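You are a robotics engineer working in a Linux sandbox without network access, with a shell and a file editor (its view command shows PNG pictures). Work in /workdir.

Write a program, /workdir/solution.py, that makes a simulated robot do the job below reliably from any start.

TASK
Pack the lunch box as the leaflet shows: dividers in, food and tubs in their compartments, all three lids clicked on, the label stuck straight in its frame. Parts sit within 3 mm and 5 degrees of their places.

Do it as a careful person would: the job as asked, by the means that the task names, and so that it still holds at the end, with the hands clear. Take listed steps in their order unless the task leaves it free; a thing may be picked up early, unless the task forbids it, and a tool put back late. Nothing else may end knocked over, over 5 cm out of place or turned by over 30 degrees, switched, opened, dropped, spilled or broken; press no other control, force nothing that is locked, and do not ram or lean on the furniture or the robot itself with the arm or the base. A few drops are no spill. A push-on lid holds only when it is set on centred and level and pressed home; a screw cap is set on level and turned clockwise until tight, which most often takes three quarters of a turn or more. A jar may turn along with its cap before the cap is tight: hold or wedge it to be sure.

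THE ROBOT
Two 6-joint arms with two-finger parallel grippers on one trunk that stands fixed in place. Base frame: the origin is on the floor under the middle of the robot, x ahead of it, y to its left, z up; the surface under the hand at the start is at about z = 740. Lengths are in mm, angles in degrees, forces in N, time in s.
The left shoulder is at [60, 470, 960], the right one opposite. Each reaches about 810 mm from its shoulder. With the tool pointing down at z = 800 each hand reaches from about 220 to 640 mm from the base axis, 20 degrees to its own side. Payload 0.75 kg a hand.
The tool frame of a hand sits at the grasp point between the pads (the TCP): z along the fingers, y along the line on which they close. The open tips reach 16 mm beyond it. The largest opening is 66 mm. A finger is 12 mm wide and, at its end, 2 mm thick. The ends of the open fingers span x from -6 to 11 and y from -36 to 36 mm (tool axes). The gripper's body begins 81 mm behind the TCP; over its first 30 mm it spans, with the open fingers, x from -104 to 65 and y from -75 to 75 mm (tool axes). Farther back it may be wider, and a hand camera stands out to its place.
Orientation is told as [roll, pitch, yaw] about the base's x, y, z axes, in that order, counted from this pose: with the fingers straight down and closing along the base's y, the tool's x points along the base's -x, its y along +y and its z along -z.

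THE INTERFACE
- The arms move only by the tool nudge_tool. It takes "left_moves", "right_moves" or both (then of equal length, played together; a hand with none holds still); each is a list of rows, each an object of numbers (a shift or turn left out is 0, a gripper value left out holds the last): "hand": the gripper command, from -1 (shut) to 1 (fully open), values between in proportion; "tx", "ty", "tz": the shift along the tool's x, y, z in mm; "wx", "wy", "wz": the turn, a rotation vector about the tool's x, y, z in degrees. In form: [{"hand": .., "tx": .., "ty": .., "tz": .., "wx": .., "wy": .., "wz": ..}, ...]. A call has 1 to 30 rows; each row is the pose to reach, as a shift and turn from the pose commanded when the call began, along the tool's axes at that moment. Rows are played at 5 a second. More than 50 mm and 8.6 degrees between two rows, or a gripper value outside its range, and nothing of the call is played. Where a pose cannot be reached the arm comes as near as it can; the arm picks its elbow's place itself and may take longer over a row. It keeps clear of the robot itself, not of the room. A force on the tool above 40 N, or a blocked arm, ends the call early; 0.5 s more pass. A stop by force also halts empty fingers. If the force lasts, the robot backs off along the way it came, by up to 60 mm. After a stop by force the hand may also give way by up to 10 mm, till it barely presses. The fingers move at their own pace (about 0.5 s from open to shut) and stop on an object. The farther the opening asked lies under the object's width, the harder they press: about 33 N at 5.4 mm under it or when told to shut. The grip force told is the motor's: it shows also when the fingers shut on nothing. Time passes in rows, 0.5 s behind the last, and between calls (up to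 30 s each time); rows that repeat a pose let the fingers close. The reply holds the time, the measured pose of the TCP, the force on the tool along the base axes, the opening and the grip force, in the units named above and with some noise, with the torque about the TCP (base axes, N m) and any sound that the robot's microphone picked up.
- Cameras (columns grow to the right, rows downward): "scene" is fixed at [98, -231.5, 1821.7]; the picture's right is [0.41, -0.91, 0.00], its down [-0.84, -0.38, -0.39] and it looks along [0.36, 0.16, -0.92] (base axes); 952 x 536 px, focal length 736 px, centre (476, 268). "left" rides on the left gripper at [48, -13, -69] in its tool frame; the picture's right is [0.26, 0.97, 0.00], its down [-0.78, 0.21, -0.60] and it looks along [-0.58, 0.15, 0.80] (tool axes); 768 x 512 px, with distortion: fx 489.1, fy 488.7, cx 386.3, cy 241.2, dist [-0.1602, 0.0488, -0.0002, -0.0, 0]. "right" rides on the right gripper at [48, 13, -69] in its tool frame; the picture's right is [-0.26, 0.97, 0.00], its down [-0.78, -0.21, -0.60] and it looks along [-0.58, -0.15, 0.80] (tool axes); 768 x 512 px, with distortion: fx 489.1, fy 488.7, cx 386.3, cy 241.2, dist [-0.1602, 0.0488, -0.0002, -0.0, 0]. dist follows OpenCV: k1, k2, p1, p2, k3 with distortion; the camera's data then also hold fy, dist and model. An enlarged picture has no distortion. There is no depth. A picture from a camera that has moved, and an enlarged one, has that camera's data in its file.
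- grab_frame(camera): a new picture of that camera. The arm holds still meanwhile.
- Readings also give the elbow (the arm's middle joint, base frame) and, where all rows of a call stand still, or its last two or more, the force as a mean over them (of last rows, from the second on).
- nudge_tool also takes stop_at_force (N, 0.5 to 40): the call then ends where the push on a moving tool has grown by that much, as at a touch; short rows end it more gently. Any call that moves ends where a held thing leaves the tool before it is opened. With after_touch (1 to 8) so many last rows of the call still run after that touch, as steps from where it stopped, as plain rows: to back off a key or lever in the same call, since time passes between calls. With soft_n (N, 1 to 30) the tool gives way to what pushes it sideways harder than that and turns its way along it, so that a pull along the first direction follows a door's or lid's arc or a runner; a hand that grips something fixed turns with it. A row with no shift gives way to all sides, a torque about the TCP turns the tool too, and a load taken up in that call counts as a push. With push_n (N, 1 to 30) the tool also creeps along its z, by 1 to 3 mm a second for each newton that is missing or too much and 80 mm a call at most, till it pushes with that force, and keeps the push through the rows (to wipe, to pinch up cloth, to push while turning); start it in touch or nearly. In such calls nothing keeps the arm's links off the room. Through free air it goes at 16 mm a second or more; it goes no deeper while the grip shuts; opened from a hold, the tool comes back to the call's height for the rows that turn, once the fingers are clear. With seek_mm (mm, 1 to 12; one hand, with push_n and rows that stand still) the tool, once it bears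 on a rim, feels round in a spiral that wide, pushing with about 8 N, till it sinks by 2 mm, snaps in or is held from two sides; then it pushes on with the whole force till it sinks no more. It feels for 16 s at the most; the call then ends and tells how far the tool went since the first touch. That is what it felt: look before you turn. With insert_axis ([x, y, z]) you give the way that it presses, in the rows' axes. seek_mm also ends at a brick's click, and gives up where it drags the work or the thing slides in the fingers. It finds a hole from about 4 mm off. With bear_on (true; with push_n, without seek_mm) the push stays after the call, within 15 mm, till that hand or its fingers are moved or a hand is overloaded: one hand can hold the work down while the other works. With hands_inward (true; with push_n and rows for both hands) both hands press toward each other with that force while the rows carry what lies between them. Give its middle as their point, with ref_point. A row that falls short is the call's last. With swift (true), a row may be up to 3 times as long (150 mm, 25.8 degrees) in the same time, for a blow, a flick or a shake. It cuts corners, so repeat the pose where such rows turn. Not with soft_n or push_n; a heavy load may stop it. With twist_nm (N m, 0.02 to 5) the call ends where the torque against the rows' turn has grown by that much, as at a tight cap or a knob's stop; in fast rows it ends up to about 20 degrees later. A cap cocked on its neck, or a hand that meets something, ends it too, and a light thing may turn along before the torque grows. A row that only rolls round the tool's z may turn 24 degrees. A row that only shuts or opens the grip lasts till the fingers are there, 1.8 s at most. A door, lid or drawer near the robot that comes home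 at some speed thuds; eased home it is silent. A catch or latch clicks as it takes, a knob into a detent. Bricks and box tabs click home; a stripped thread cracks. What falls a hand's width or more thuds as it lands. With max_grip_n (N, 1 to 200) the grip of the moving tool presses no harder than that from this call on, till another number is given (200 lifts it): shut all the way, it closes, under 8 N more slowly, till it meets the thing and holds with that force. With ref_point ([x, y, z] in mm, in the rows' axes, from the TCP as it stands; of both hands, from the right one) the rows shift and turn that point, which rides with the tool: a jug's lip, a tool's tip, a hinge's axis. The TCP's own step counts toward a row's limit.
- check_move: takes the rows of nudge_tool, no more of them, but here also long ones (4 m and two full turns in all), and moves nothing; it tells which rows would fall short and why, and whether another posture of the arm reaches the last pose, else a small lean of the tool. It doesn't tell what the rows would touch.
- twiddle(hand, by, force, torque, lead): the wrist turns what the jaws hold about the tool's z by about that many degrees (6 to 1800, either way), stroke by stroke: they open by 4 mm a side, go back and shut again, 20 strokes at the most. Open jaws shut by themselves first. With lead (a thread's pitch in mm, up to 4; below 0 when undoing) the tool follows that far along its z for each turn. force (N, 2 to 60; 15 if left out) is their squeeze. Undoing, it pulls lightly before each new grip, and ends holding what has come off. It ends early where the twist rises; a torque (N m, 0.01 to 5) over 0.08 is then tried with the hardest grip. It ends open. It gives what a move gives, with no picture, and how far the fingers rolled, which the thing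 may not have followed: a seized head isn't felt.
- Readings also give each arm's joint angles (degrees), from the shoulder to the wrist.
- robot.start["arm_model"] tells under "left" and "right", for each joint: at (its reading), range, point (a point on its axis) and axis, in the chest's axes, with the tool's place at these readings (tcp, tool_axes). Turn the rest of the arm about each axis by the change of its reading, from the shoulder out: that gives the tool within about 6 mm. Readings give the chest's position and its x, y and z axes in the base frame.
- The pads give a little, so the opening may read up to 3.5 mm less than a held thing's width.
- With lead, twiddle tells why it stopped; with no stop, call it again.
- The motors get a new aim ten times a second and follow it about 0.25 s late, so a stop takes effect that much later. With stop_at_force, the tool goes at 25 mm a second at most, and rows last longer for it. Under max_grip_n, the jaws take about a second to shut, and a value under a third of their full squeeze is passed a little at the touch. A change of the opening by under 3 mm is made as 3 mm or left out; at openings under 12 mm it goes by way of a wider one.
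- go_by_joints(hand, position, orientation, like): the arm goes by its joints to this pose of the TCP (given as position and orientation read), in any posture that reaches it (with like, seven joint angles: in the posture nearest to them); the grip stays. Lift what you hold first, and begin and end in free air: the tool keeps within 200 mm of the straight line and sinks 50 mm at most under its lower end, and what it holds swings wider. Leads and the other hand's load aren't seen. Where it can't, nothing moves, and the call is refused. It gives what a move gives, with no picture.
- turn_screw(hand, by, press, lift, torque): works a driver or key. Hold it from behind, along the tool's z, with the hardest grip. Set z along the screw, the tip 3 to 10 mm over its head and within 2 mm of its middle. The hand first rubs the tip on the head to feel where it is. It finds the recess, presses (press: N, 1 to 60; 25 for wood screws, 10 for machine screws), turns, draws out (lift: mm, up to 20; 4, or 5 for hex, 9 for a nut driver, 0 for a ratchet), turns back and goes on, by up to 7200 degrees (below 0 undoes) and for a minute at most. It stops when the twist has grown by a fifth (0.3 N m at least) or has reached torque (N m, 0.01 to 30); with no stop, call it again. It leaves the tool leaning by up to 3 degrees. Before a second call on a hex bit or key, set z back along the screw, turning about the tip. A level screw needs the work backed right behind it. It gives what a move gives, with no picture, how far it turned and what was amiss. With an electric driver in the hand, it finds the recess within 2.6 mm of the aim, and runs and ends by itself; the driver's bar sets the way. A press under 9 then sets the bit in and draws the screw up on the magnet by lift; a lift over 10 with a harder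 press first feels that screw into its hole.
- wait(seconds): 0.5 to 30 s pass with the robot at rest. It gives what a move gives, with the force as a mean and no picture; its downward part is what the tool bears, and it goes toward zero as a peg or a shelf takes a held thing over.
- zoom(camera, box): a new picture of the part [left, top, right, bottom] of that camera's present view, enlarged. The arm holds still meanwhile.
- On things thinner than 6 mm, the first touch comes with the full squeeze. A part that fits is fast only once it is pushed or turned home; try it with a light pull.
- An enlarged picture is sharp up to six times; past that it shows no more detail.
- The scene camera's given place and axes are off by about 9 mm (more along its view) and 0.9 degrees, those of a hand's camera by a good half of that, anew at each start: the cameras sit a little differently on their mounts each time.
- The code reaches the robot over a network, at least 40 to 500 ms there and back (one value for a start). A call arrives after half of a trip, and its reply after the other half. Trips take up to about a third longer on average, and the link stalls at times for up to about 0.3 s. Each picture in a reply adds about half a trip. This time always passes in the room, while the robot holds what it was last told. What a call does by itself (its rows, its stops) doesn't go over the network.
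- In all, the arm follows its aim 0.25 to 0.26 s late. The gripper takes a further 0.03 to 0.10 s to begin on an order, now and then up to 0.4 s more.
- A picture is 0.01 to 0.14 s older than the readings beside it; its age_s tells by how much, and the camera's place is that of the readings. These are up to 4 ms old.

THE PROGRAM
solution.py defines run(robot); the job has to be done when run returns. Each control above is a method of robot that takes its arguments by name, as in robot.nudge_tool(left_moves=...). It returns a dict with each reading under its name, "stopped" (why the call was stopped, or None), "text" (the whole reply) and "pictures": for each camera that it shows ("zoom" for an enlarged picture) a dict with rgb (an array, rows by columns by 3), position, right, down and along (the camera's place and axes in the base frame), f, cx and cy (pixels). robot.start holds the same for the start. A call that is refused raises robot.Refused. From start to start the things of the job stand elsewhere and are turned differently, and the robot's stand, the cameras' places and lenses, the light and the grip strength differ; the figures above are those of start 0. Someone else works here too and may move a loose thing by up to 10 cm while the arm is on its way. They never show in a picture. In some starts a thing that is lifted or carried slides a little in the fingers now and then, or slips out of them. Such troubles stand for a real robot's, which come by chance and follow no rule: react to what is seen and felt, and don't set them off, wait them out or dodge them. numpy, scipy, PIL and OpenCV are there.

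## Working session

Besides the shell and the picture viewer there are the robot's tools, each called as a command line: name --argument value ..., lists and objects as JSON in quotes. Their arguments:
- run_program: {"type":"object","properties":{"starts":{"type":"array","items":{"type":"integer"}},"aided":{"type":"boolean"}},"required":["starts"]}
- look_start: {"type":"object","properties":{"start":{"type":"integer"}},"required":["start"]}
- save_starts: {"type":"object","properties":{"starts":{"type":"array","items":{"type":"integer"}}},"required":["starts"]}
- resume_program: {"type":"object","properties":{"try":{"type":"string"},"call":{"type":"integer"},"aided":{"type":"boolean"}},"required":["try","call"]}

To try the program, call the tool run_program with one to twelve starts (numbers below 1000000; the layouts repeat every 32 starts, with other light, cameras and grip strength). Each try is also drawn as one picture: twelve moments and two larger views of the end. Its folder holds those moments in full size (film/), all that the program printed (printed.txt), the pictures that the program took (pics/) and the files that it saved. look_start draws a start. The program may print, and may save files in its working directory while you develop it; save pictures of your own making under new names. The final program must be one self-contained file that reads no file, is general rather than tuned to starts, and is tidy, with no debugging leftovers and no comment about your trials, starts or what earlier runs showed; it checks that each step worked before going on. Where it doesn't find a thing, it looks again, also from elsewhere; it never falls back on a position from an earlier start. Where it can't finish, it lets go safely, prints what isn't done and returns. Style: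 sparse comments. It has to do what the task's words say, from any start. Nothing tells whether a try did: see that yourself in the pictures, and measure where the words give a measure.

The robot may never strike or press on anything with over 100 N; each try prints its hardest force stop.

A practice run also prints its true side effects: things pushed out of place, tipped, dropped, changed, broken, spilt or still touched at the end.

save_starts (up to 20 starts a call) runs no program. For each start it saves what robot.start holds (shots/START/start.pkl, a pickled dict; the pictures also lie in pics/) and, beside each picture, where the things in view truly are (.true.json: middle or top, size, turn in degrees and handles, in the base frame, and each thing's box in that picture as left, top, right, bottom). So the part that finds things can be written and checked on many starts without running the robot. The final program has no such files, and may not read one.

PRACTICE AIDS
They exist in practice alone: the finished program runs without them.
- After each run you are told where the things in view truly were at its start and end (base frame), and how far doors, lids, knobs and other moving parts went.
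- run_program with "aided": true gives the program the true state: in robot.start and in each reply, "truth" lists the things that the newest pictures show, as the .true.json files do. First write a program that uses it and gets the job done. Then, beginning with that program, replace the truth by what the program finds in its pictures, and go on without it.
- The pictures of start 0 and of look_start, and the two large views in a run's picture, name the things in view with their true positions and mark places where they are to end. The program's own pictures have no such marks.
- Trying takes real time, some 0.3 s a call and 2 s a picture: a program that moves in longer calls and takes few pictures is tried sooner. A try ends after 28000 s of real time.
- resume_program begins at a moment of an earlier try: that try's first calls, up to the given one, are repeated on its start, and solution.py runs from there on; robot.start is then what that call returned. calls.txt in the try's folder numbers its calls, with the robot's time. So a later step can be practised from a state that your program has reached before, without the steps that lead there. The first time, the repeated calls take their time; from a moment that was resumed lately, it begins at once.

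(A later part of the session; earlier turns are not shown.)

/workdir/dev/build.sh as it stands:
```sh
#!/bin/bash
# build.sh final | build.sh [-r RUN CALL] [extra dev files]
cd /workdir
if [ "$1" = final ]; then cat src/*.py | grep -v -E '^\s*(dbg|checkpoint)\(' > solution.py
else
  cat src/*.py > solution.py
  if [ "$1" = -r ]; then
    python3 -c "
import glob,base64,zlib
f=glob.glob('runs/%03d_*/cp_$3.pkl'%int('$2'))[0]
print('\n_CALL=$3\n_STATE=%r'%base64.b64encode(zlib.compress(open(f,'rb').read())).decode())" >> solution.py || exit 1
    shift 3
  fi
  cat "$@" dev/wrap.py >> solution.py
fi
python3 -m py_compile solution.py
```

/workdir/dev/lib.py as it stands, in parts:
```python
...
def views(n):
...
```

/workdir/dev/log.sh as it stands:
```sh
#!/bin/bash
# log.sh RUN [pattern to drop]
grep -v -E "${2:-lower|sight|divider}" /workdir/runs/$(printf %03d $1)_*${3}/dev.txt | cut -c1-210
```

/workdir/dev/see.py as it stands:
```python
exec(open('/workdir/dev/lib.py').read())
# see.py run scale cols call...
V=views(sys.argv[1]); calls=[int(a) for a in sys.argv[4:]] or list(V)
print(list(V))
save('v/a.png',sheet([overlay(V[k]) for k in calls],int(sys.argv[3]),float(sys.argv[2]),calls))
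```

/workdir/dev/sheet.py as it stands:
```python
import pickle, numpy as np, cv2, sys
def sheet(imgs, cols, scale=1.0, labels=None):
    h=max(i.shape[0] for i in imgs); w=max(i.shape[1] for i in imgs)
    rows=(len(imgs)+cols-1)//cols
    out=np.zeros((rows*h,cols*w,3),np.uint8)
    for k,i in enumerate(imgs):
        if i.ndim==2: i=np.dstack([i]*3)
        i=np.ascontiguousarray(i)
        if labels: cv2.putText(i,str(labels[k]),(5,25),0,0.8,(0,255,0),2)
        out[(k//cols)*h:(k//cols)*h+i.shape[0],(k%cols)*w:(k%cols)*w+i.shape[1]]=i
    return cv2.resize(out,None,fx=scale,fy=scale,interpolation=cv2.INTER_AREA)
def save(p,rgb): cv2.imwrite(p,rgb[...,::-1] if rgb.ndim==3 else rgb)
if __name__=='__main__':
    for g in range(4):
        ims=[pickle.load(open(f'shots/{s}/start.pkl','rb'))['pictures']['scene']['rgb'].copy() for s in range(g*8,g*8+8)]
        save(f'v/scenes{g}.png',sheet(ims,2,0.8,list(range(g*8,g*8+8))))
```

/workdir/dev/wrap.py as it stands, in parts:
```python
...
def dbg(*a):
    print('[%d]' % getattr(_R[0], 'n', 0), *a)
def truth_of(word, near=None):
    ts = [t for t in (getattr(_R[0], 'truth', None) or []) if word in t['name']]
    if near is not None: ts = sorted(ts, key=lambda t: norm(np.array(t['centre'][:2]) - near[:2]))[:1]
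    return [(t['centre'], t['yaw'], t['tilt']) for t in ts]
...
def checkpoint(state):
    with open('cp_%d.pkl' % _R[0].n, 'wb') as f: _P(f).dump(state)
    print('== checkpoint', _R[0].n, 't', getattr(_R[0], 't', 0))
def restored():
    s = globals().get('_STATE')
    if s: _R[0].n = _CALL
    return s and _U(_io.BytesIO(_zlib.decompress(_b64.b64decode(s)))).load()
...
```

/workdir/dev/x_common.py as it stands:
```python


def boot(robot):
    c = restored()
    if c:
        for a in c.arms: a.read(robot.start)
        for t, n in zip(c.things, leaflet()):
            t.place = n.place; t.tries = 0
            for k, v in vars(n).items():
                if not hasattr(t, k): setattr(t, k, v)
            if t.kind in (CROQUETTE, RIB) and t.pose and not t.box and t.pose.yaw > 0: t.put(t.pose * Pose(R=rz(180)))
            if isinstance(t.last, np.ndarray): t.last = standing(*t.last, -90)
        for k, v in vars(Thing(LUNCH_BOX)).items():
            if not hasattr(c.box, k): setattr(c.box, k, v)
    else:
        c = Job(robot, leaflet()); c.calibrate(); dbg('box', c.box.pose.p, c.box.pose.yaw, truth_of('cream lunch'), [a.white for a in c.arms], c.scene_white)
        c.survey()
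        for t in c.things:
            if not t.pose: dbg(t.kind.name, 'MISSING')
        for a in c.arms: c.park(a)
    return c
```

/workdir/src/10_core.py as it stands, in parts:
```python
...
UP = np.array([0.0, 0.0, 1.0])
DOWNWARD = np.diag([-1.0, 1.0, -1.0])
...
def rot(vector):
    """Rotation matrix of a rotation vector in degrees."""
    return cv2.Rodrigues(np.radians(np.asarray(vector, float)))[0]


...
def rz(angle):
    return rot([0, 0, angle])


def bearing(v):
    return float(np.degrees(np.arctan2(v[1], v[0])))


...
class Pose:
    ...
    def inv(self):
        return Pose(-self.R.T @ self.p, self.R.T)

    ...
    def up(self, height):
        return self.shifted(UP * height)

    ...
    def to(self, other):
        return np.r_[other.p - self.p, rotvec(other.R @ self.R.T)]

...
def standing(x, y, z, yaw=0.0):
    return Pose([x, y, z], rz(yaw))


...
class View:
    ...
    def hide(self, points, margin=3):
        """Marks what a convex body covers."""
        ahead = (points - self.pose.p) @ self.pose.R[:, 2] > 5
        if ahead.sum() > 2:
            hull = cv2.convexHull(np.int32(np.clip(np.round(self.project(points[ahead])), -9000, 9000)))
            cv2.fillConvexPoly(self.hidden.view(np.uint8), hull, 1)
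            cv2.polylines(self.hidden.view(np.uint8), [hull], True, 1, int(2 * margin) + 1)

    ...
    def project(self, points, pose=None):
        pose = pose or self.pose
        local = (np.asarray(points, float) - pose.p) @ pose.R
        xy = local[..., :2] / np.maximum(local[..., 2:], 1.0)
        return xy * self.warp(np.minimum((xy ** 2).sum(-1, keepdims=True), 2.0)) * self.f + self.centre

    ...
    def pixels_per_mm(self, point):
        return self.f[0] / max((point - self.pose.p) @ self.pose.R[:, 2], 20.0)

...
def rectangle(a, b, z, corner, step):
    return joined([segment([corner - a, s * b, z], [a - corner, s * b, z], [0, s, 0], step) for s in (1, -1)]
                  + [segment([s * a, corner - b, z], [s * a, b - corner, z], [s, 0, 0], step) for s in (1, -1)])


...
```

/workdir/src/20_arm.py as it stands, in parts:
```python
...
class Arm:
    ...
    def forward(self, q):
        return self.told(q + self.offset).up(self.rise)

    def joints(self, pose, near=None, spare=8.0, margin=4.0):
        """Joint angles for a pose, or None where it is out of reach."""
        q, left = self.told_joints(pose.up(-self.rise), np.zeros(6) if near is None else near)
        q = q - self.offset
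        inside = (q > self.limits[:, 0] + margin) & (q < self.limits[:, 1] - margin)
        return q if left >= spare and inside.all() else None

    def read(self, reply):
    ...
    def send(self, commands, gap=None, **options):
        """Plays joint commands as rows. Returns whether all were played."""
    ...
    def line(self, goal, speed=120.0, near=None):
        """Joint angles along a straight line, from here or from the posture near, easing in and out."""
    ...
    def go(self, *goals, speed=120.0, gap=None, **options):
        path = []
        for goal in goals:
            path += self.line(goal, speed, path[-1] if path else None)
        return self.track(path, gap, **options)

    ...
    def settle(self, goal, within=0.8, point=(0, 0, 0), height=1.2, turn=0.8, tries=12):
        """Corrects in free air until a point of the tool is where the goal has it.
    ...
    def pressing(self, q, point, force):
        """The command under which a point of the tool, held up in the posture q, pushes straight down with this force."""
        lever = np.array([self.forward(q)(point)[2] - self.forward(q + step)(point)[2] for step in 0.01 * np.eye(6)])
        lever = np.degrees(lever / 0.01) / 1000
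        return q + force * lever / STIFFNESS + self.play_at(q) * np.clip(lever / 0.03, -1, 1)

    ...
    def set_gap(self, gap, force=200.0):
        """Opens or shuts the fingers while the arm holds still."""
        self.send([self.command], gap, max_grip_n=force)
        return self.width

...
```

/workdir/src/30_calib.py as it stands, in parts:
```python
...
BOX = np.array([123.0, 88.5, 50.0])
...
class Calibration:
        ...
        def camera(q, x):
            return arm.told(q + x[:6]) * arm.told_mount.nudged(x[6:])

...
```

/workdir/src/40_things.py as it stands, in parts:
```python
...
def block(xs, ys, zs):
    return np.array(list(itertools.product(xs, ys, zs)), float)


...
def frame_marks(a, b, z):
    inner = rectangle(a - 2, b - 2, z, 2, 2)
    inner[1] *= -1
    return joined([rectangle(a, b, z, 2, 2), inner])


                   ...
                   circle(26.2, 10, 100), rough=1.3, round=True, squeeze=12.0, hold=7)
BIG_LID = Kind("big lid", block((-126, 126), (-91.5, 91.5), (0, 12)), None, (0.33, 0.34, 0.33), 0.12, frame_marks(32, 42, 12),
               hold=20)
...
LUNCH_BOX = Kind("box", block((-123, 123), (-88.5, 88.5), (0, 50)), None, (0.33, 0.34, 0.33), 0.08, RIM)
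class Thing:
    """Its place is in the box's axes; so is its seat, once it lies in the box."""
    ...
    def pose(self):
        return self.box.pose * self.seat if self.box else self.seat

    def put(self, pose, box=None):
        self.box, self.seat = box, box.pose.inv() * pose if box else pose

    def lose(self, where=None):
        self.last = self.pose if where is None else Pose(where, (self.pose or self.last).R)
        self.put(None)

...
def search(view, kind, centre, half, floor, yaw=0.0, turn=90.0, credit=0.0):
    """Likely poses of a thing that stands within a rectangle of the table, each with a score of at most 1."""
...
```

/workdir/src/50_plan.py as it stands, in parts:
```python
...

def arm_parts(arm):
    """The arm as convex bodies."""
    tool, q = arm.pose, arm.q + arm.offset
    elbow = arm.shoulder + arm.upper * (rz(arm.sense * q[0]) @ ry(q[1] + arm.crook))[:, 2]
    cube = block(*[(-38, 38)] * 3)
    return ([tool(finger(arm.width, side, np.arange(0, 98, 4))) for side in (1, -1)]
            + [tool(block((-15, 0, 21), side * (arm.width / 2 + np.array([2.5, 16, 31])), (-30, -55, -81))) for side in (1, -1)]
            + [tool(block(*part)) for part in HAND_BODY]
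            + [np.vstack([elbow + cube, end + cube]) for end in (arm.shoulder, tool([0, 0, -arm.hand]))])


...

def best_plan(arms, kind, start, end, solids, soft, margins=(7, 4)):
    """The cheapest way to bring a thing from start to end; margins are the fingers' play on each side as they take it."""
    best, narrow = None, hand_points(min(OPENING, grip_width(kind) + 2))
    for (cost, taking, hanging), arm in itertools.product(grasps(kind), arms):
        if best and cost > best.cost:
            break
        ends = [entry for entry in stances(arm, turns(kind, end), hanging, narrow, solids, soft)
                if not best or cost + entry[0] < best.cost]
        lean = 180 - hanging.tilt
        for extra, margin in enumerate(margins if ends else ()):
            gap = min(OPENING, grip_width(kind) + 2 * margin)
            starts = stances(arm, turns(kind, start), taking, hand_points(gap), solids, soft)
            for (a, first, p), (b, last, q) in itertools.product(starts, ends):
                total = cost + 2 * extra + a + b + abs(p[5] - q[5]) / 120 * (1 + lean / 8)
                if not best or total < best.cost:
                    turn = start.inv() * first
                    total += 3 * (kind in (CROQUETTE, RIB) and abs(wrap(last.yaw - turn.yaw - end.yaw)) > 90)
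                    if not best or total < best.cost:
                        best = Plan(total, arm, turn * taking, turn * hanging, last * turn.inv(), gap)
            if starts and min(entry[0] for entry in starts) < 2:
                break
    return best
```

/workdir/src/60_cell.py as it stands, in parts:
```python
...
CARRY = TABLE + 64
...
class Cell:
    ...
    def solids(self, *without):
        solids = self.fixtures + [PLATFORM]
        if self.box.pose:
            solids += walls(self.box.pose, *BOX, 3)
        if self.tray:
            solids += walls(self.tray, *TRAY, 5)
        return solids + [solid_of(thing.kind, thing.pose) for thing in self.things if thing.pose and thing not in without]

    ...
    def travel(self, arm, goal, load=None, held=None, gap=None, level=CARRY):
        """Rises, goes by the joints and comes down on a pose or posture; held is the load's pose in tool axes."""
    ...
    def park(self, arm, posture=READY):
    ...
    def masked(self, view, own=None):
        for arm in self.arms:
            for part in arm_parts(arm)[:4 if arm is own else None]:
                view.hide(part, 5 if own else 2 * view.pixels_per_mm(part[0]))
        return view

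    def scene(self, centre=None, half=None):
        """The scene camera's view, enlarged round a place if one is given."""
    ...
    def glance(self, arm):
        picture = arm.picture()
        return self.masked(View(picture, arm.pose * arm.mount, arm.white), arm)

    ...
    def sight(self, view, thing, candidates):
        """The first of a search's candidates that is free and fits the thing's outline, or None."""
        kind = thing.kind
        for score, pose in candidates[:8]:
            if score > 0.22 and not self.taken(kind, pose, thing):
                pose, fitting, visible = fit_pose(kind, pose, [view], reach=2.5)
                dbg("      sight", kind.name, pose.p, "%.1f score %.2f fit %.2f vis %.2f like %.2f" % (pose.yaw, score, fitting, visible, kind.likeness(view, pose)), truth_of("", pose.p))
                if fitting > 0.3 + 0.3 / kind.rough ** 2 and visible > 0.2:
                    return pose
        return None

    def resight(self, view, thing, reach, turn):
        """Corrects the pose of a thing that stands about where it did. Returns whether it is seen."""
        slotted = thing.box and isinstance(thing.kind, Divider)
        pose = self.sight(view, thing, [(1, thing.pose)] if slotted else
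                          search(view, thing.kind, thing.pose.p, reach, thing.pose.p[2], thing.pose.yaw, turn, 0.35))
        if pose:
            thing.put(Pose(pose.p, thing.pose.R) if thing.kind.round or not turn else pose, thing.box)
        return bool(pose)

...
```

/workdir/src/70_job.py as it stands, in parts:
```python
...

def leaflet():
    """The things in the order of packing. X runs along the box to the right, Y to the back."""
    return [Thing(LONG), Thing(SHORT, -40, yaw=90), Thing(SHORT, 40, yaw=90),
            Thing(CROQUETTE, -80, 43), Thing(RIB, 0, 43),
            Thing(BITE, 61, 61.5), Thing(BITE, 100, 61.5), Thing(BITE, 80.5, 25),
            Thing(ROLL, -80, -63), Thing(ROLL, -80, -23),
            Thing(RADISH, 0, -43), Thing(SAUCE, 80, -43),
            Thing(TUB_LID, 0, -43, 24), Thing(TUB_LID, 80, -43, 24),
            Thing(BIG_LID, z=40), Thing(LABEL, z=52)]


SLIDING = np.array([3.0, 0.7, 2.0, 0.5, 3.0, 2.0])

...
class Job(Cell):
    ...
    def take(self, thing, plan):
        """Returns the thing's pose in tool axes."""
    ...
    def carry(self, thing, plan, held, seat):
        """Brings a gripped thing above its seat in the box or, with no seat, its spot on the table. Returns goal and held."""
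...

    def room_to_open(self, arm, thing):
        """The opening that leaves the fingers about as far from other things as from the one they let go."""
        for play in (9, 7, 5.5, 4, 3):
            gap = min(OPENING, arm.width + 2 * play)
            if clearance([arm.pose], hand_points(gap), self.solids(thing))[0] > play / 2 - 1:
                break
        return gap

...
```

resume_program --try "runs/025_start2" --call 299 --aided true

```text
start 2: the program ran to its end; ended at 659 s after 24 calls; force stops 0; side effects: lb lid is still touched; picture: runs/026_start2/film.png
truly, at the start (base frame, mm): cream lunch box middle [348.0, -179.0, 765.0], turned -86.0 degrees; long divider middle [564.0, -134.0, 766.0], turned -89.0 degrees; short divider middle [494.0, -136.0, 766.0], turned -89.0 degrees; short divider middle [529.0, -135.0, 766.0], turned -89.0 degrees; small croquette middle [323.0, 278.0, 759.0], turned -85.0 degrees; glazed rib middle [332.0, 178.0, 758.0], turned -85.0 degrees; rice roll slice middle [340.0, 83.0, 755.0], turned -85.0 degrees; rice roll slice middle [264.0, 77.0, 755.0], turned -85.0 degrees; chicken bite middle [245.0, 276.0, 758.0], turned -85.0 degrees; chicken bite middle [251.0, 209.0, 758.0], turned -85.0 degrees; chicken bite middle [256.0, 142.0, 758.0], turned -85.0 degrees; radish tub middle [486.0, 236.0, 755.0], turned 91.0 degrees; sauce tub middle [589.0, 236.0, 755.0], turned -17.0 degrees; lunch box label middle [482.0, -386.0, 815.0], turned -101.0 degrees; round tub lid middle [452.0, 28.0, 745.0], turned -165.0 degrees; round tub lid middle [547.0, 131.0, 745.0], turned 150.0 degrees
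truly, at the end (base frame, mm): cream lunch box middle [356.0, -180.0, 765.0], turned -87.0 degrees; long divider middle [356.0, -179.0, 764.0], turned -87.0 degrees; short divider middle [358.0, -220.0, 764.0], turned -177.0 degrees; short divider middle [354.0, -139.0, 764.0], turned -177.0 degrees; small croquette middle [323.0, 278.0, 759.0], turned -85.0 degrees; glazed rib middle [332.0, 178.0, 758.0], turned -85.0 degrees; rice roll slice middle [340.0, 83.0, 755.0], turned -85.0 degrees; rice roll slice middle [264.0, 77.0, 755.0], turned -85.0 degrees; chicken bite middle [245.0, 276.0, 758.0], turned -85.0 degrees; chicken bite middle [251.0, 209.0, 758.0], turned -85.0 degrees; chicken bite middle [256.0, 142.0, 758.0], turned -85.0 degrees; radish tub middle [314.0, -180.0, 759.0], turned 53.0 degrees; sauce tub middle [316.0, -261.0, 759.0], turned -72.0 degrees; lunch box label middle [482.0, -386.0, 815.0], turned -101.0 degrees; round tub lid middle [314.0, -180.0, 773.0], turned -162.0 degrees; round tub lid middle [547.0, 131.0, 745.0], turned 150.0 degrees
```

```bash
cd /workdir; dev/log.sh 26 "xxx"; python3 dev/see.py 26 0.55 3
```

```text
[300]       sight big lid [ 322.08 -484.67  740.  ] 95.9 score 0.63 fit 1.00 vis 1.00 like 1.00 [([482.0, -386.0, 815.0], -101.0, 0)]
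[300] True [ 322.08 -484.67  740.  ] 95.85393726120478 [{'name': 'round tub lid', 'centre': [314.0, -180.0, 773.0], 'size': [58.0, 58.0, 11.0], 'yaw': -162.0, 'tilt': 0, 'foot_top_z': [768.0, 779.0]}, {'name': 
[300] right 0.3451641311319048 179.99999914622634 28.0 [80. -3. 31.]
[302]       sight big lid [ 322.17 -484.14  740.  ] 96.0 score 0.37 fit 0.93 vis 0.61 like 1.00 [([482.0, -386.0, 815.0], -101.0, 0)]
[302]    spot [0.09 0.54 0.  ]
[304]       lower [-1.14 -0.11  0.04 -0.23  0.13  0.27] [-1.6 -0.2  2.4]
[305]       lower [ 0.93 -0.39  0.11  0.06 -0.03  0.53] [0.1 0.3 2.4]
[306]    grip [ 1.03 -0.59  0.01  0.06 -0.03  0.53] width 13.1 force 33.1
[309]       sight box [ 364.81 -177.57  740.  ] -86.6 score 0.38 fit 0.73 vis 0.39 like 1.00 [([356.0, -179.0, 764.0], -87.0, 0)]
[310]    in hand [ 0.56  0.77  0.62  0.43 -0.26  0.12] fit 0.55 vis 0.13 [ 359.87 -181.19  797.68] 93.4 1.4 [([356.0, -180.0, 765.0], -87.0, 0)]
[310] [-3.9 -5.9  0.2] []
[322]       sight box [ 356.27 -168.81  740.  ] -85.2 score 0.46 fit 0.55 vis 0.39 like 1.00 [([356.0, -179.0, 764.0], -87.0, 0)]
[322]       sight box [ 358.93 -178.17  740.  ] -86.4 score 0.44 fit 0.97 vis 0.39 like 1.00 [([356.0, -179.0, 764.0], -87.0, 0)]
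[323]    in hand [ 0.21  0.75  0.91  0.37 -0.8  -0.37] fit 0.43 vis 0.14 [ 365.65 -175.47  793.74] 94.1 1.0 [([356.0, -179.0, 764.0], -87.0, 0)]
== checkpoint 323 t 656.8
real 38 s, cpu 1 s, sim 656.8
[300, 302, 307, 309, 310, 322, 323]
```

View /workdir/v/a.png

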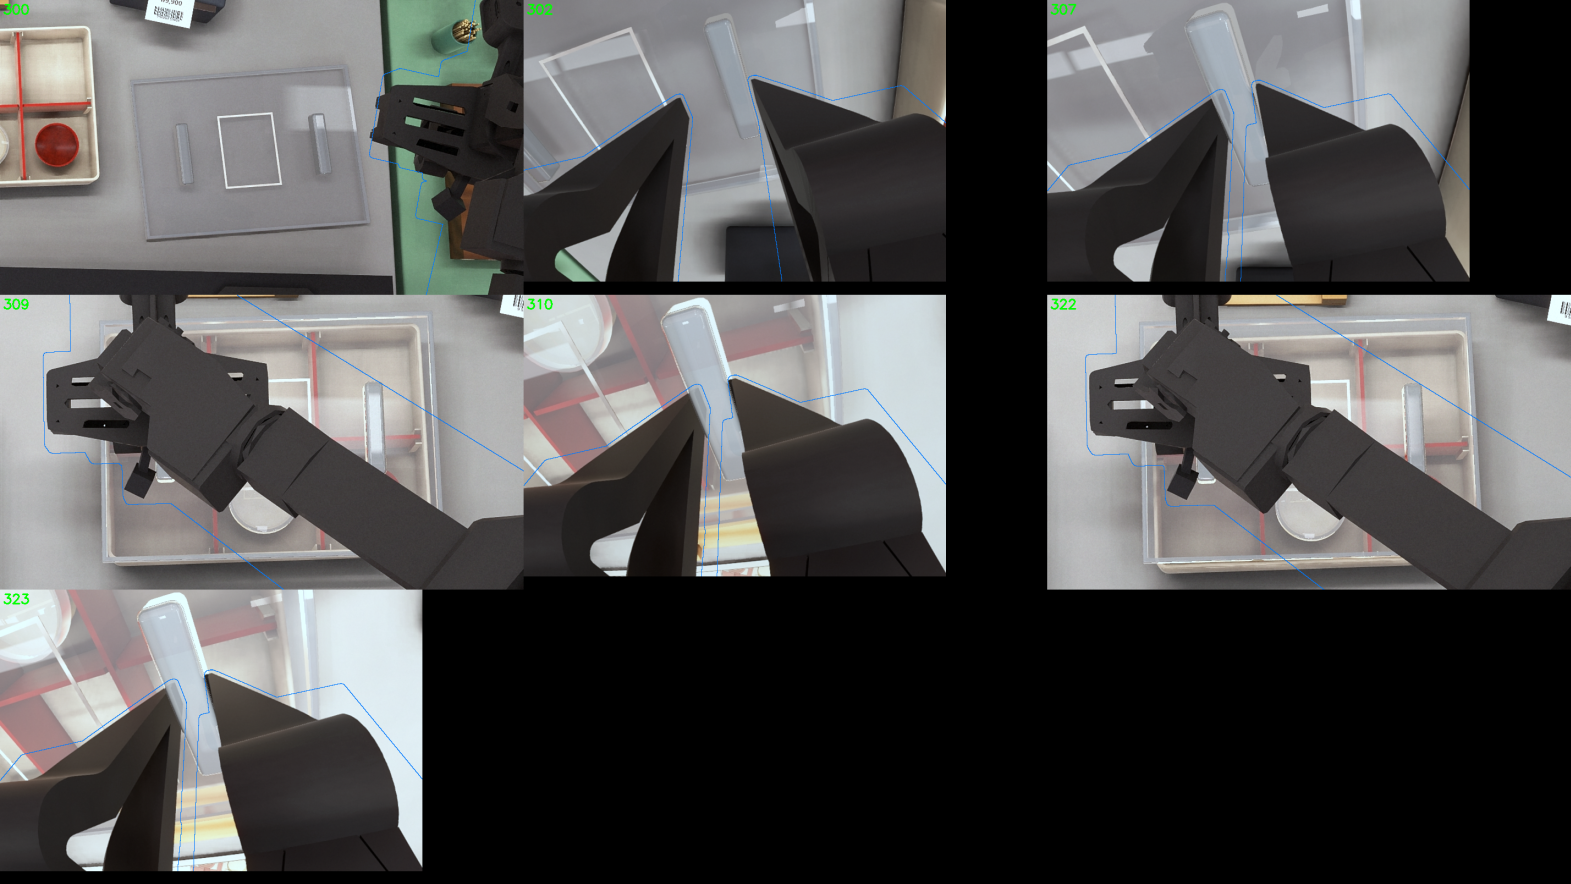

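```bash
cd /workdir; cat > /tmp/a.py <<'E'
exec(open('/workdir/dev/lib.py').read())
V=views(26); v=V[300]; P=standing(322.08,-484.67,740,95.85)
def rect(v,P,z,xs,ys):
    g=np.stack(np.broadcast_arrays(xs[None],ys[:,None],z),-1)
    return cv2.remap(v.rgb,v.project(P(g)).astype(np.float32),None,cv2.INTER_CUBIC)
xs=np.arange(-140,140,0.2); ys=np.arange(-105,105,0.2)
im=rect(v,P,12,xs,ys); im=np.clip((im-110)*2.5,0,255).astype(np.uint8)
for x in (-123,123,-126,126,-129,129): cv2.line(im,(int((x+140)*5),500),(int((x+140)*5),520),(255,0,0))
for y in (-88.5,88.5,-91.5,91.5,-94.5,94.5): cv2.line(im,(690,int((y+105)*5)),(710,int((y+105)*5)),(255,0,0))
save('v/a.png',im); print(P.inv()(v.pose.p))
E
python3 /tmp/a.py
```

```text
[ 367.53  117.95 1130.33]
```

View /workdir/v/a.png

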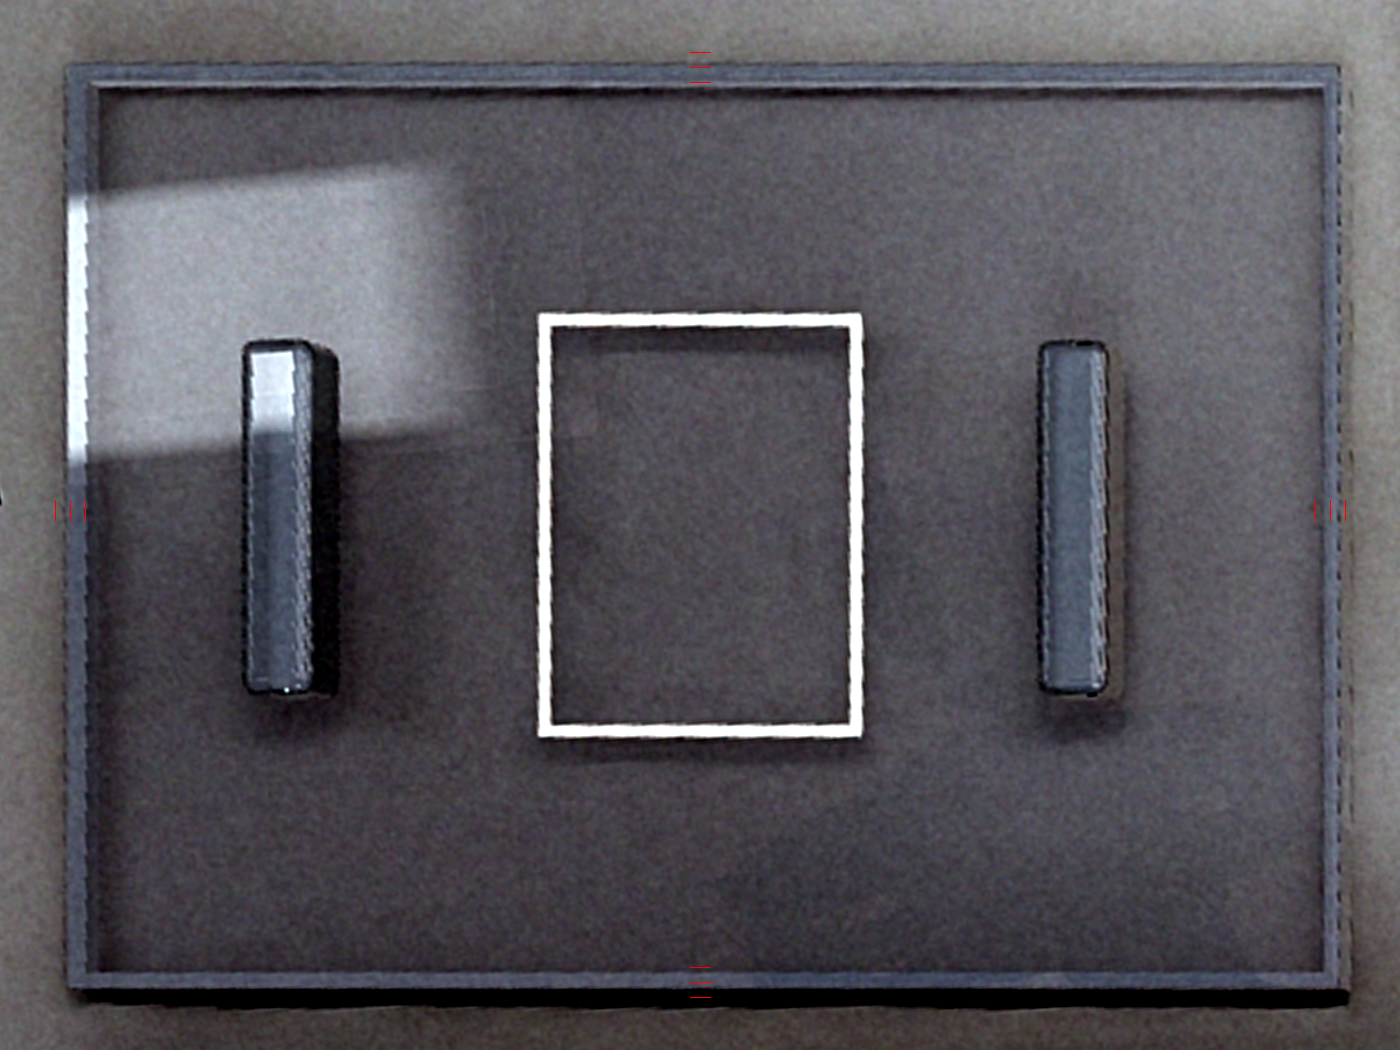

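```bash
cd /workdir; python3 - <<'E'
p='src/40_things.py'; s=open(p).read()
s=s.replace('''    inner = rectangle(a - 2, b - 2, z, 2, 2)''','''    inner = rectangle(a - 2.4, b - 2.4, z, 2, 2)''')
s=s.replace('block((-126, 126), (-91.5, 91.5), (0, 12)), None, (0.33, 0.34, 0.33), 0.12, frame_marks(32, 42, 12),','block((-127, 127), (-92.5, 92.5), (0, 12)), None, (0, 0.3, 0.7), 0.12, frame_marks(32.3, 42.3, 12),')
open(p,'w').write(s)
p='src/50_plan.py'; s=open(p).read()
s=s.replace('''                total = cost + 2 * extra + a + b + abs(p[5] - q[5]) / 120 * (1 + lean / 8)
''','''                total = cost + 2 * extra + a + b + abs(p[5] - q[5]) / 120 * (1 + lean / 8)
                total += dislike(arm, q) if dislike else 0
''')
s=s.replace("solids, soft, margins=(7, 4)):","solids, soft, margins=(7, 4), dislike=None):")
s=s.replace('''def arm_parts(arm):
    """The arm as convex bodies."""
    tool, q = arm.pose, arm.q + arm.offset
''','''def arm_parts(arm, q):
    """The arm as convex bodies."""
    tool, q = arm.forward(q), q + arm.offset
''')
open(p,'w').write(s)
p='src/60_cell.py'; s=open(p).read()
s=s.replace('''            for part in arm_parts(arm)[:4 if arm is own else None]:
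                view.hide(part, 5 if own else 2 * view.pixels_per_mm(part[0]))
        return view
''','''            for part in arm_parts(arm, arm.q)[:4 if arm is own else None]:
                view.hide(part, 5 if own else 4 * view.pixels_per_mm(part[0]))
        if not own:
            dark = cv2.morphologyEx(np.uint8(view.rgb.max(2) < 0.62 * view.brightness), cv2.MORPH_CLOSE, np.ones((11, 11)))
            view.hidden &= cv2.dilate(dark, np.ones((7, 7))) > 0
        return view

    def covering(self, arm, q):
        """The share of the big lid's frame that the arm would hide from the scene camera."""
        frame, covered = self.wide.project(self.box.pose.up(55)(BIG_LID.marks[0, ::12])), set()
        for part in arm_parts(arm, q):
            hull = cv2.convexHull(np.float32(self.wide.project(part, self.scene_pose)))
            covered |= {k for k, uv in enumerate(frame) if cv2.pointPolygonTest(hull, tuple(uv), False) > 0}
        return len(covered) / len(frame)
''')
s=s.replace('''                if fitting > 0.3 + 0.3 / kind.rough ** 2 and visible > 0.2:''','''                if fitting > (0.8 if kind is LUNCH_BOX else 0.3 + 0.3 / kind.rough ** 2) and visible > 0.2:''')
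s=s.replace('''        pose = self.sight(view, thing, [(1, thing.pose)] if slotted else
                          search(view, thing.kind, thing.pose.p, reach, thing.pose.p[2], thing.pose.yaw, turn, 0.35))
''','''        pose = self.sight(view, thing, [(1, thing.pose)]) if slotted or thing is self.box else None
        if not pose and not slotted:
            pose = self.sight(view, thing, search(view, thing.kind, thing.pose.p, reach, thing.pose.p[2], thing.pose.yaw, turn, 0.35))
''')
s=s.replace("frame, covered = self.wide.project(self.box.pose.up(55)(BIG_LID.marks[0, ::12])), set()","frame, covered = self.wide.project(self.box.pose.up(55)(BIG_LID.marks[0, ::12]), self.scene_pose), set()")
open(p,'w').write(s)
p='src/70_job.py'; s=open(p).read()
s=s.replace('''    def room_to_open(''','''    def hook_on(self, arm, goal, held):
        """Hangs one corner of the big lid over the box, draws it against the walls and then lets the rest down."""
        far = -np.sign(held.inv().p[0])
        side = -np.sign(goal.inv()(arm.shoulder)[1])
        outward = np.array([far, side, 0.0])
        corner = outward * BOX + UP * SKIRT

        def tool(shift, height, lean):
            lid = goal * Pose(corner + shift * outward + height * UP, rot(lean * np.array([-5 * side, 3.5 * far, 0])))
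            return lid * Pose(-corner) * held.inv()

        arm.go(tool(3, SKIRT + 5, 1), speed=40)
        arm.settle(tool(3, SKIRT + 5, 1), 1.2, held(corner), 1.5, 0.6)
        for stage in (tool(3, 1.5, 1), tool(-2.5, 1.5, 1), tool(-2.5, 0.5, 0.4), tool(-2, -1.5, 0)):
            arm.go(stage, speed=14, free=False)
            dbg("      hook", stage.to(arm.pose), arm.force, truth_of("cream"))
            dbg("", self.scene(goal.p, 150) and "", self.glance(arm) and "")

    def room_to_open(''')
s=s.replace('''SLIDING = np''','''SKIRT = 8.5
SLIDING = np''')
s=s.replace("Thing(BIG_LID, z=40)","Thing(BIG_LID, z=BOX[2] - SKIRT)")
s=s.replace("SKIRT = 8.5\n","").replace("def leaflet():","SKIRT = 8.5\n\n\ndef leaflet():")
open(p,'w').write(s)
E
cat > dev/x_big.py <<'E'


def run(robot):
    c = boot(robot)
    c.things[13].put(None)
    lid = c.things[14]
    v = c.scene(lid.pose.p, 160); dbg(c.resight(v, lid, 10, 5), lid.pose.p, lid.pose.yaw)
    goal = c.box.pose * lid.place
    plan = best_plan(c.arms, lid.kind, lid.pose, goal, c.solids(lid), c.leaflet, dislike=lambda a, q: 10 * c.covering(a, q))
    arm = plan.arm
    dbg(arm.side, plan.cost, plan.taking.tilt, plan.gap, plan.taking.p)
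    held = c.take(lid, plan)
    seat = c.box.pose.inv() * plan.end
    lid.lose()
    goal, held = c.carry(lid, plan, held, seat)
    checkpoint((c, plan, held, seat))
    c.hook_on(arm, goal, held)
    dbg((goal * held.inv()).to(arm.pose))
    arm.set_gap(30)
    lid.put(goal, c.box)
    c.park(arm)
    v = c.scene(goal.p, 150); dbg(c.resight(v, lid, 10, 5), lid.seat.p, lid.seat.yaw, truth_of('cream'))
    checkpoint(c)
E
dev/build.sh -r 25 299 dev/x_common.py dev/x_big.py && echo ok
```

```text
ok
```

resume_program --try "runs/025_start2" --call 299 --aided true

```text
start 2: the program ran to its end; ended at 676 s after 33 calls; force stops 0; side effects: none; picture: runs/027_start2/film.png
truly, at the start (base frame, mm): cream lunch box middle [348.0, -179.0, 765.0], turned -86.0 degrees; long divider middle [564.0, -134.0, 766.0], turned -89.0 degrees; short divider middle [494.0, -136.0, 766.0], turned -89.0 degrees; short divider middle [529.0, -135.0, 766.0], turned -89.0 degrees; small croquette middle [323.0, 278.0, 759.0], turned -85.0 degrees; glazed rib middle [332.0, 178.0, 758.0], turned -85.0 degrees; rice roll slice middle [340.0, 83.0, 755.0], turned -85.0 degrees; rice roll slice middle [264.0, 77.0, 755.0], turned -85.0 degrees; chicken bite middle [245.0, 276.0, 758.0], turned -85.0 degrees; chicken bite middle [251.0, 209.0, 758.0], turned -85.0 degrees; chicken bite middle [256.0, 142.0, 758.0], turned -85.0 degrees; radish tub middle [486.0, 236.0, 755.0], turned 91.0 degrees; sauce tub middle [589.0, 236.0, 755.0], turned -17.0 degrees; lunch box label middle [482.0, -386.0, 815.0], turned -101.0 degrees; round tub lid middle [452.0, 28.0, 745.0], turned -165.0 degrees; round tub lid middle [547.0, 131.0, 745.0], turned 150.0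 degrees
truly, at the end (base frame, mm): cream lunch box middle [356.0, -181.0, 765.0], turned -87.0 degrees; long divider middle [355.0, -180.0, 764.0], turned -87.0 degrees; short divider middle [358.0, -221.0, 764.0], turned -177.0 degrees; short divider middle [353.0, -140.0, 764.0], turned -177.0 degrees; small croquette middle [323.0, 278.0, 759.0], turned -85.0 degrees; glazed rib middle [332.0, 178.0, 758.0], turned -85.0 degrees; rice roll slice middle [340.0, 83.0, 755.0], turned -85.0 degrees; rice roll slice middle [264.0, 77.0, 755.0], turned -85.0 degrees; chicken bite middle [245.0, 276.0, 758.0], turned -85.0 degrees; chicken bite middle [251.0, 209.0, 758.0], turned -85.0 degrees; chicken bite middle [256.0, 142.0, 758.0], turned -85.0 degrees; radish tub middle [314.0, -181.0, 759.0], turned 52.0 degrees; sauce tub middle [315.0, -263.0, 759.0], turned -72.0 degrees; lunch box label middle [482.0, -386.0, 815.0], turned -101.0 degrees; round tub lid middle [314.0, -181.0, 773.0], turned -162.0 degrees; round tub lid middle [547.0, 131.0, 745.0], turned 150.0 degrees
```

```bash
cd /workdir; dev/log.sh 27 "xxx"; python3 dev/see.py 27 0.42 4
```

```text
[300]       sight big lid [ 322.09 -484.67  740.  ] 95.9 score 0.72 fit 1.00 vis 1.00 like 1.00 [([482.0, -386.0, 815.0], -101.0, 0)]
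[300] True [ 322.09 -484.67  740.  ] 95.85476148931198
[300] right 3.078786187161502 180.0 28.0 [-80.  -3.  31.]
[302]       sight big lid [ 321.87 -483.78  740.  ] 95.9 score 0.48 fit 1.00 vis 0.41 like 1.00 [([482.0, -386.0, 815.0], -101.0, 0)]
[302]    spot [-0.21  0.89  0.  ]
[304]       lower [ 0.45 -0.6   0.92 -0.11 -0.1   0.43] [-0.2 -0.6  3.1]
[305]       lower [ 0.99 -0.12  0.06  0.16  0.17 -0.02] [ 0.8 -1.2  2.3]
[306]    grip [ 1.09  0.19 -0.24  0.17  0.17 -0.12] width 13.1 force 32.9
[308]       sight box [ 358.29 -177.46  740.  ] -86.3 score 1.00 fit 0.91 vis 0.82 like 1.00 [([356.0, -179.0, 764.0], -87.0, 0)]
[309]    in hand [-0.13 -2.08 -0.2   0.44  0.16 -0.08] fit 0.99 vis 0.51 [ 358.43 -186.64  796.02] 93.8 1.9 [([356.0, -180.0, 765.0], -87.0, 0)]
== checkpoint 309 t 641.0
[318]       hook [ 1.22 -0.16 -1.34 -0.39 -0.19  0.1 ] [0.6 0.8 0.4] [([356.0, -180.0, 765.0], -87.0, 0)]
[320]   
[321]       hook [ 1.88  1.27 -2.66 -0.19  0.02 -0.11] [ 4.1  4.7 -3.3] [([356.0, -180.0, 765.0], -87.0, 0)]
[323]   
[324]       hook [ 1.46  0.06 -1.57 -0.19  0.06  0.01] [ 4.4  3.5 -2.8] [([356.0, -180.0, 765.0], -87.0, 0)]
[326]   
[327]       hook [ 2.08  0.48  2.97 -0.15 -0.08  0.1 ] [1.2 1.2 6.2] [([355.0, -181.0, 765.0], -87.0, 0)]
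[329]   
[329] [ 0.43 -1.5   1.56 -0.14 -0.02  0.08]
[332]       sight big lid [ 358.59 -179.69  781.5 ] 93.5 score 0.70 fit 1.00 vis 1.00 like 1.00 [([356.0, -181.0, 765.0], -87.0, 0)]
[332] True [ 2.24  0.16 41.5 ] 179.77483273851507 [([356.0, -181.0, 765.0], -87.0, 0)]
== checkpoint 332 t 674.6
real 62 s, cpu 2 s, sim 674.6
[300, 302, 308, 309, 319, 320, 322, 323, 325, 326, 328, 329, 332]
```

View /workdir/v/a.png

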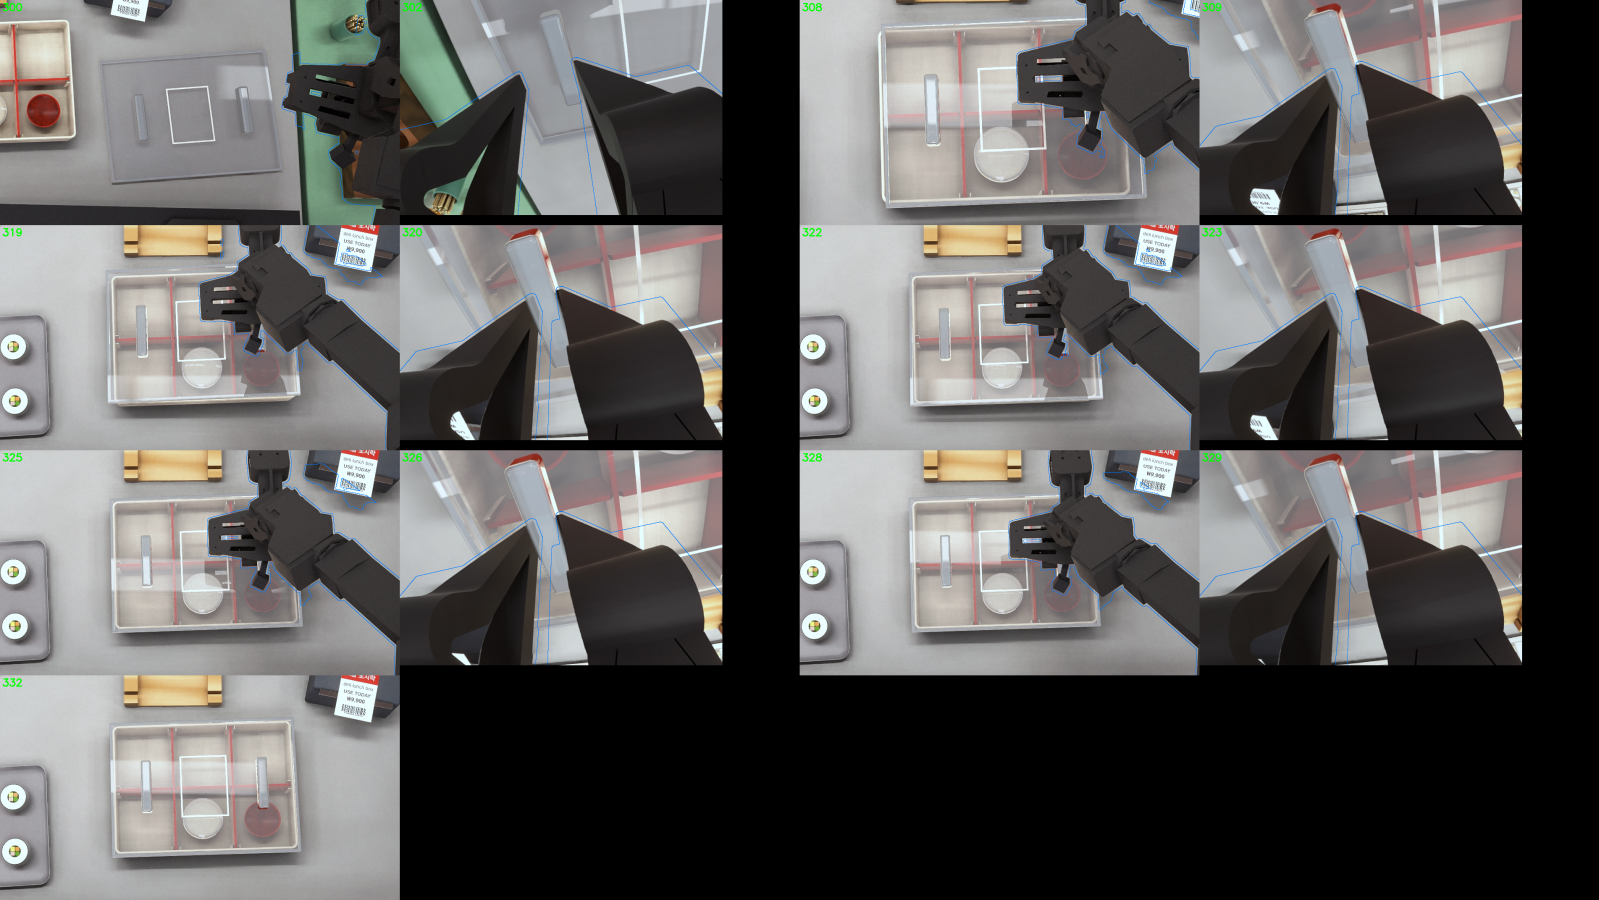

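```bash
cd /workdir; cat > dev/x_big2.py <<'E'


def run(robot):
    c = restored()
    for a in c.arms: a.read(robot.start)
    arm = c.right; lid = c.things[14]
    TIP = np.array([2.5, 0, 16.2])
    for spot in ((0, 0), (105, 70), (-105, -70)):
        top = lid.pose((*spot, 12))
        tool = Pose(top, rz(bearing(top - arm.shoulder)) @ DOWNWARD) * Pose(-TIP)
        c.travel(arm, tool.up(25), gap=0, level=CARRY + 15)
        arm.go(tool.up(4), speed=40); arm.settle(tool.up(4), 1.5, TIP)
        q = arm.joints(tool)
        dbg(spot, q, arm.force)
        for F in (0, 5, 10, 15, 20, 25, 30, 35, 40) if spot == (0, 0) else (0, 15, 30):
            goal = arm.pressing(q, TIP, F); start = arm.command
            ok = arm.send([start + (goal - start) * t for t in (0.4, 0.8, 1)])
            dbg(F, ok, tool.to(arm.pose), arm.force)
            if not ok: break
        arm.send([arm.pressing(q, TIP, 5), q]); arm.go(tool.up(30))
        if spot == (0, 0): checkpoint(c)
    c.park(arm)
    v = c.scene(lid.pose.p, 150); dbg(c.resight(v, lid, 10, 5), lid.seat.p, lid.seat.yaw, truth_of('cream'))
    c.scene(c.things[15].pose.p, 70)
    checkpoint(c)
E
dev/build.sh -r 27 332 dev/x_common.py dev/x_big2.py && echo ok
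```

```text
ok
```

resume_program --try "runs/027_start2" --call 332 --aided true

```text
start 2: the program ran to its end; ended at 731 s after 30 calls; force stops 1, the hardest at 42 N; side effects: none; picture: runs/028_start2/film.png
truly, at the start (base frame, mm): cream lunch box middle [348.0, -179.0, 765.0], turned -86.0 degrees; long divider middle [564.0, -134.0, 766.0], turned -89.0 degrees; short divider middle [494.0, -136.0, 766.0], turned -89.0 degrees; short divider middle [529.0, -135.0, 766.0], turned -89.0 degrees; small croquette middle [323.0, 278.0, 759.0], turned -85.0 degrees; glazed rib middle [332.0, 178.0, 758.0], turned -85.0 degrees; rice roll slice middle [340.0, 83.0, 755.0], turned -85.0 degrees; rice roll slice middle [264.0, 77.0, 755.0], turned -85.0 degrees; chicken bite middle [245.0, 276.0, 758.0], turned -85.0 degrees; chicken bite middle [251.0, 209.0, 758.0], turned -85.0 degrees; chicken bite middle [256.0, 142.0, 758.0], turned -85.0 degrees; radish tub middle [486.0, 236.0, 755.0], turned 91.0 degrees; sauce tub middle [589.0, 236.0, 755.0], turned -17.0 degrees; lunch box label middle [482.0, -386.0, 815.0], turned -101.0 degrees; round tub lid middle [452.0, 28.0, 745.0], turned -165.0 degrees; round tub lid middle [547.0, 131.0, 745.0], turned 150.0 degrees
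truly, at the end (base frame, mm): cream lunch box middle [354.0, -178.0, 765.0], turned -87.0 degrees; long divider middle [353.0, -178.0, 764.0], turned -87.0 degrees; short divider middle [355.0, -219.0, 764.0], turned -177.0 degrees; short divider middle [351.0, -138.0, 764.0], turned -177.0 degrees; small croquette middle [323.0, 278.0, 759.0], turned -85.0 degrees; glazed rib middle [332.0, 178.0, 758.0], turned -85.0 degrees; rice roll slice middle [340.0, 83.0, 755.0], turned -85.0 degrees; rice roll slice middle [264.0, 77.0, 755.0], turned -85.0 degrees; chicken bite middle [245.0, 276.0, 758.0], turned -85.0 degrees; chicken bite middle [251.0, 209.0, 758.0], turned -85.0 degrees; chicken bite middle [256.0, 142.0, 758.0], turned -85.0 degrees; radish tub middle [313.0, -179.0, 759.0], turned 52.0 degrees; sauce tub middle [314.0, -261.0, 759.0], turned -72.0 degrees; lunch box label middle [482.0, -386.0, 815.0], turned -101.0 degrees; round tub lid middle [313.0, -179.0, 773.0], turned -162.0 degrees; round tub lid middle [547.0, 131.0, 745.0], turned 150.0 degrees
```

```bash
cd /workdir; dev/log.sh 28 "xxx"; python3 dev/see.py 28 0.8 2
```

```text
[334] (0, 0) [ 43.28  26.97 102.63   1.42  52.14   2.12] [ 0.8 -0.9  2.6]
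[335] 0 True [ 1.61 -0.14  1.3  -0.18 -0.01  0.11] [-0.5  0.5  7. ]
[336] 5 True [ 1.7  -0.12  1.23  0.02 -0.23  0.11] [ 1.3  1.1 12.9]
[337] 10 True [ 1.69 -0.21  1.14 -0.05 -0.29  0.12] [-1.7 -2.4 16.4]
   <call 338 t=688.0> None ['heard: snap']
[338] 15 True [ 1.79 -0.1   0.94 -0.05 -0.29  0.12] [ 0.8  0.1 23. ]
[339] 20 True [ 1.49 -0.4   0.14 -0.05 -0.29  0.12] [ 2.2  2.  24. ]
[340] 25 True [ 1.49 -0.51  0.14 -0.05 -0.29  0.12] [ 1.3  0.1 28. ]
[341] 30 True [ 1.59 -0.49  0.15 -0.12 -0.35  0.13] [ 4.4  3.1 34.5]
[342] 35 True [ 1.59 -0.59  0.15 -0.12 -0.35  0.13] [ 2.3  1.3 37.4]
   <call 343 t=695.9> stopped in row 3 (right hand): the force on the tool passed its limit at 42 N (the readings are from after the stop); the commanded pose is now the measured one []
[343] 40 False [ 2.41 -2.1   0.15 -0.13 -0.35  0.03] [ 0.8 -0.8  0. ]
== checkpoint 345 t 699.1
[347] (105, 70) [59.45 31.91 93.55  1.42 56.28  2.12] [0.6 0.6 2.4]
[348] 0 True [-1.28  0.3   1.28 -0.28 -0.05  0.06] [0.8 1.  2.6]
[349] 15 True [-1.19 -0.01  0.38 -0.14 -0.02  0.06] [ 1.6  1.2 18.4]
[350] 30 True [-0.99 -0.01  0.29 -0.06 -0.07  0.06] [ 2.3  2.6 35.5]
[354] (-105, -70) [ 25.93  27.49 101.68   1.42  52.57   2.12] [1.6 0.5 2.6]
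[355] 0 True [-0.09  0.4  -0.48  0.34 -0.15  0.25] [ 1.6 -0.1  5.8]
[356] 15 True [ 0.01  0.23 -0.56  0.17 -0.23  0.26] [-0.3  0.4 17.9]
[357] 30 True [ 0.12  0.04 -0.66  0.08 -0.27  0.26] [ 4.6  1.4 33.4]
[361]       sight big lid [ 356.7  -176.99  781.5 ] 93.3 score 0.64 fit 1.00 vis 1.00 like 1.00 [([354.0, -178.0, 765.0], -87.0, 0)]
[361] True [-0.58 -1.56 41.5 ] 179.63800251648794 [([354.0, -178.0, 765.0], -87.0, 0)]
== checkpoint 362 t 728.7
real 58 s, cpu 1 s, sim 728.7
[361, 362]
```

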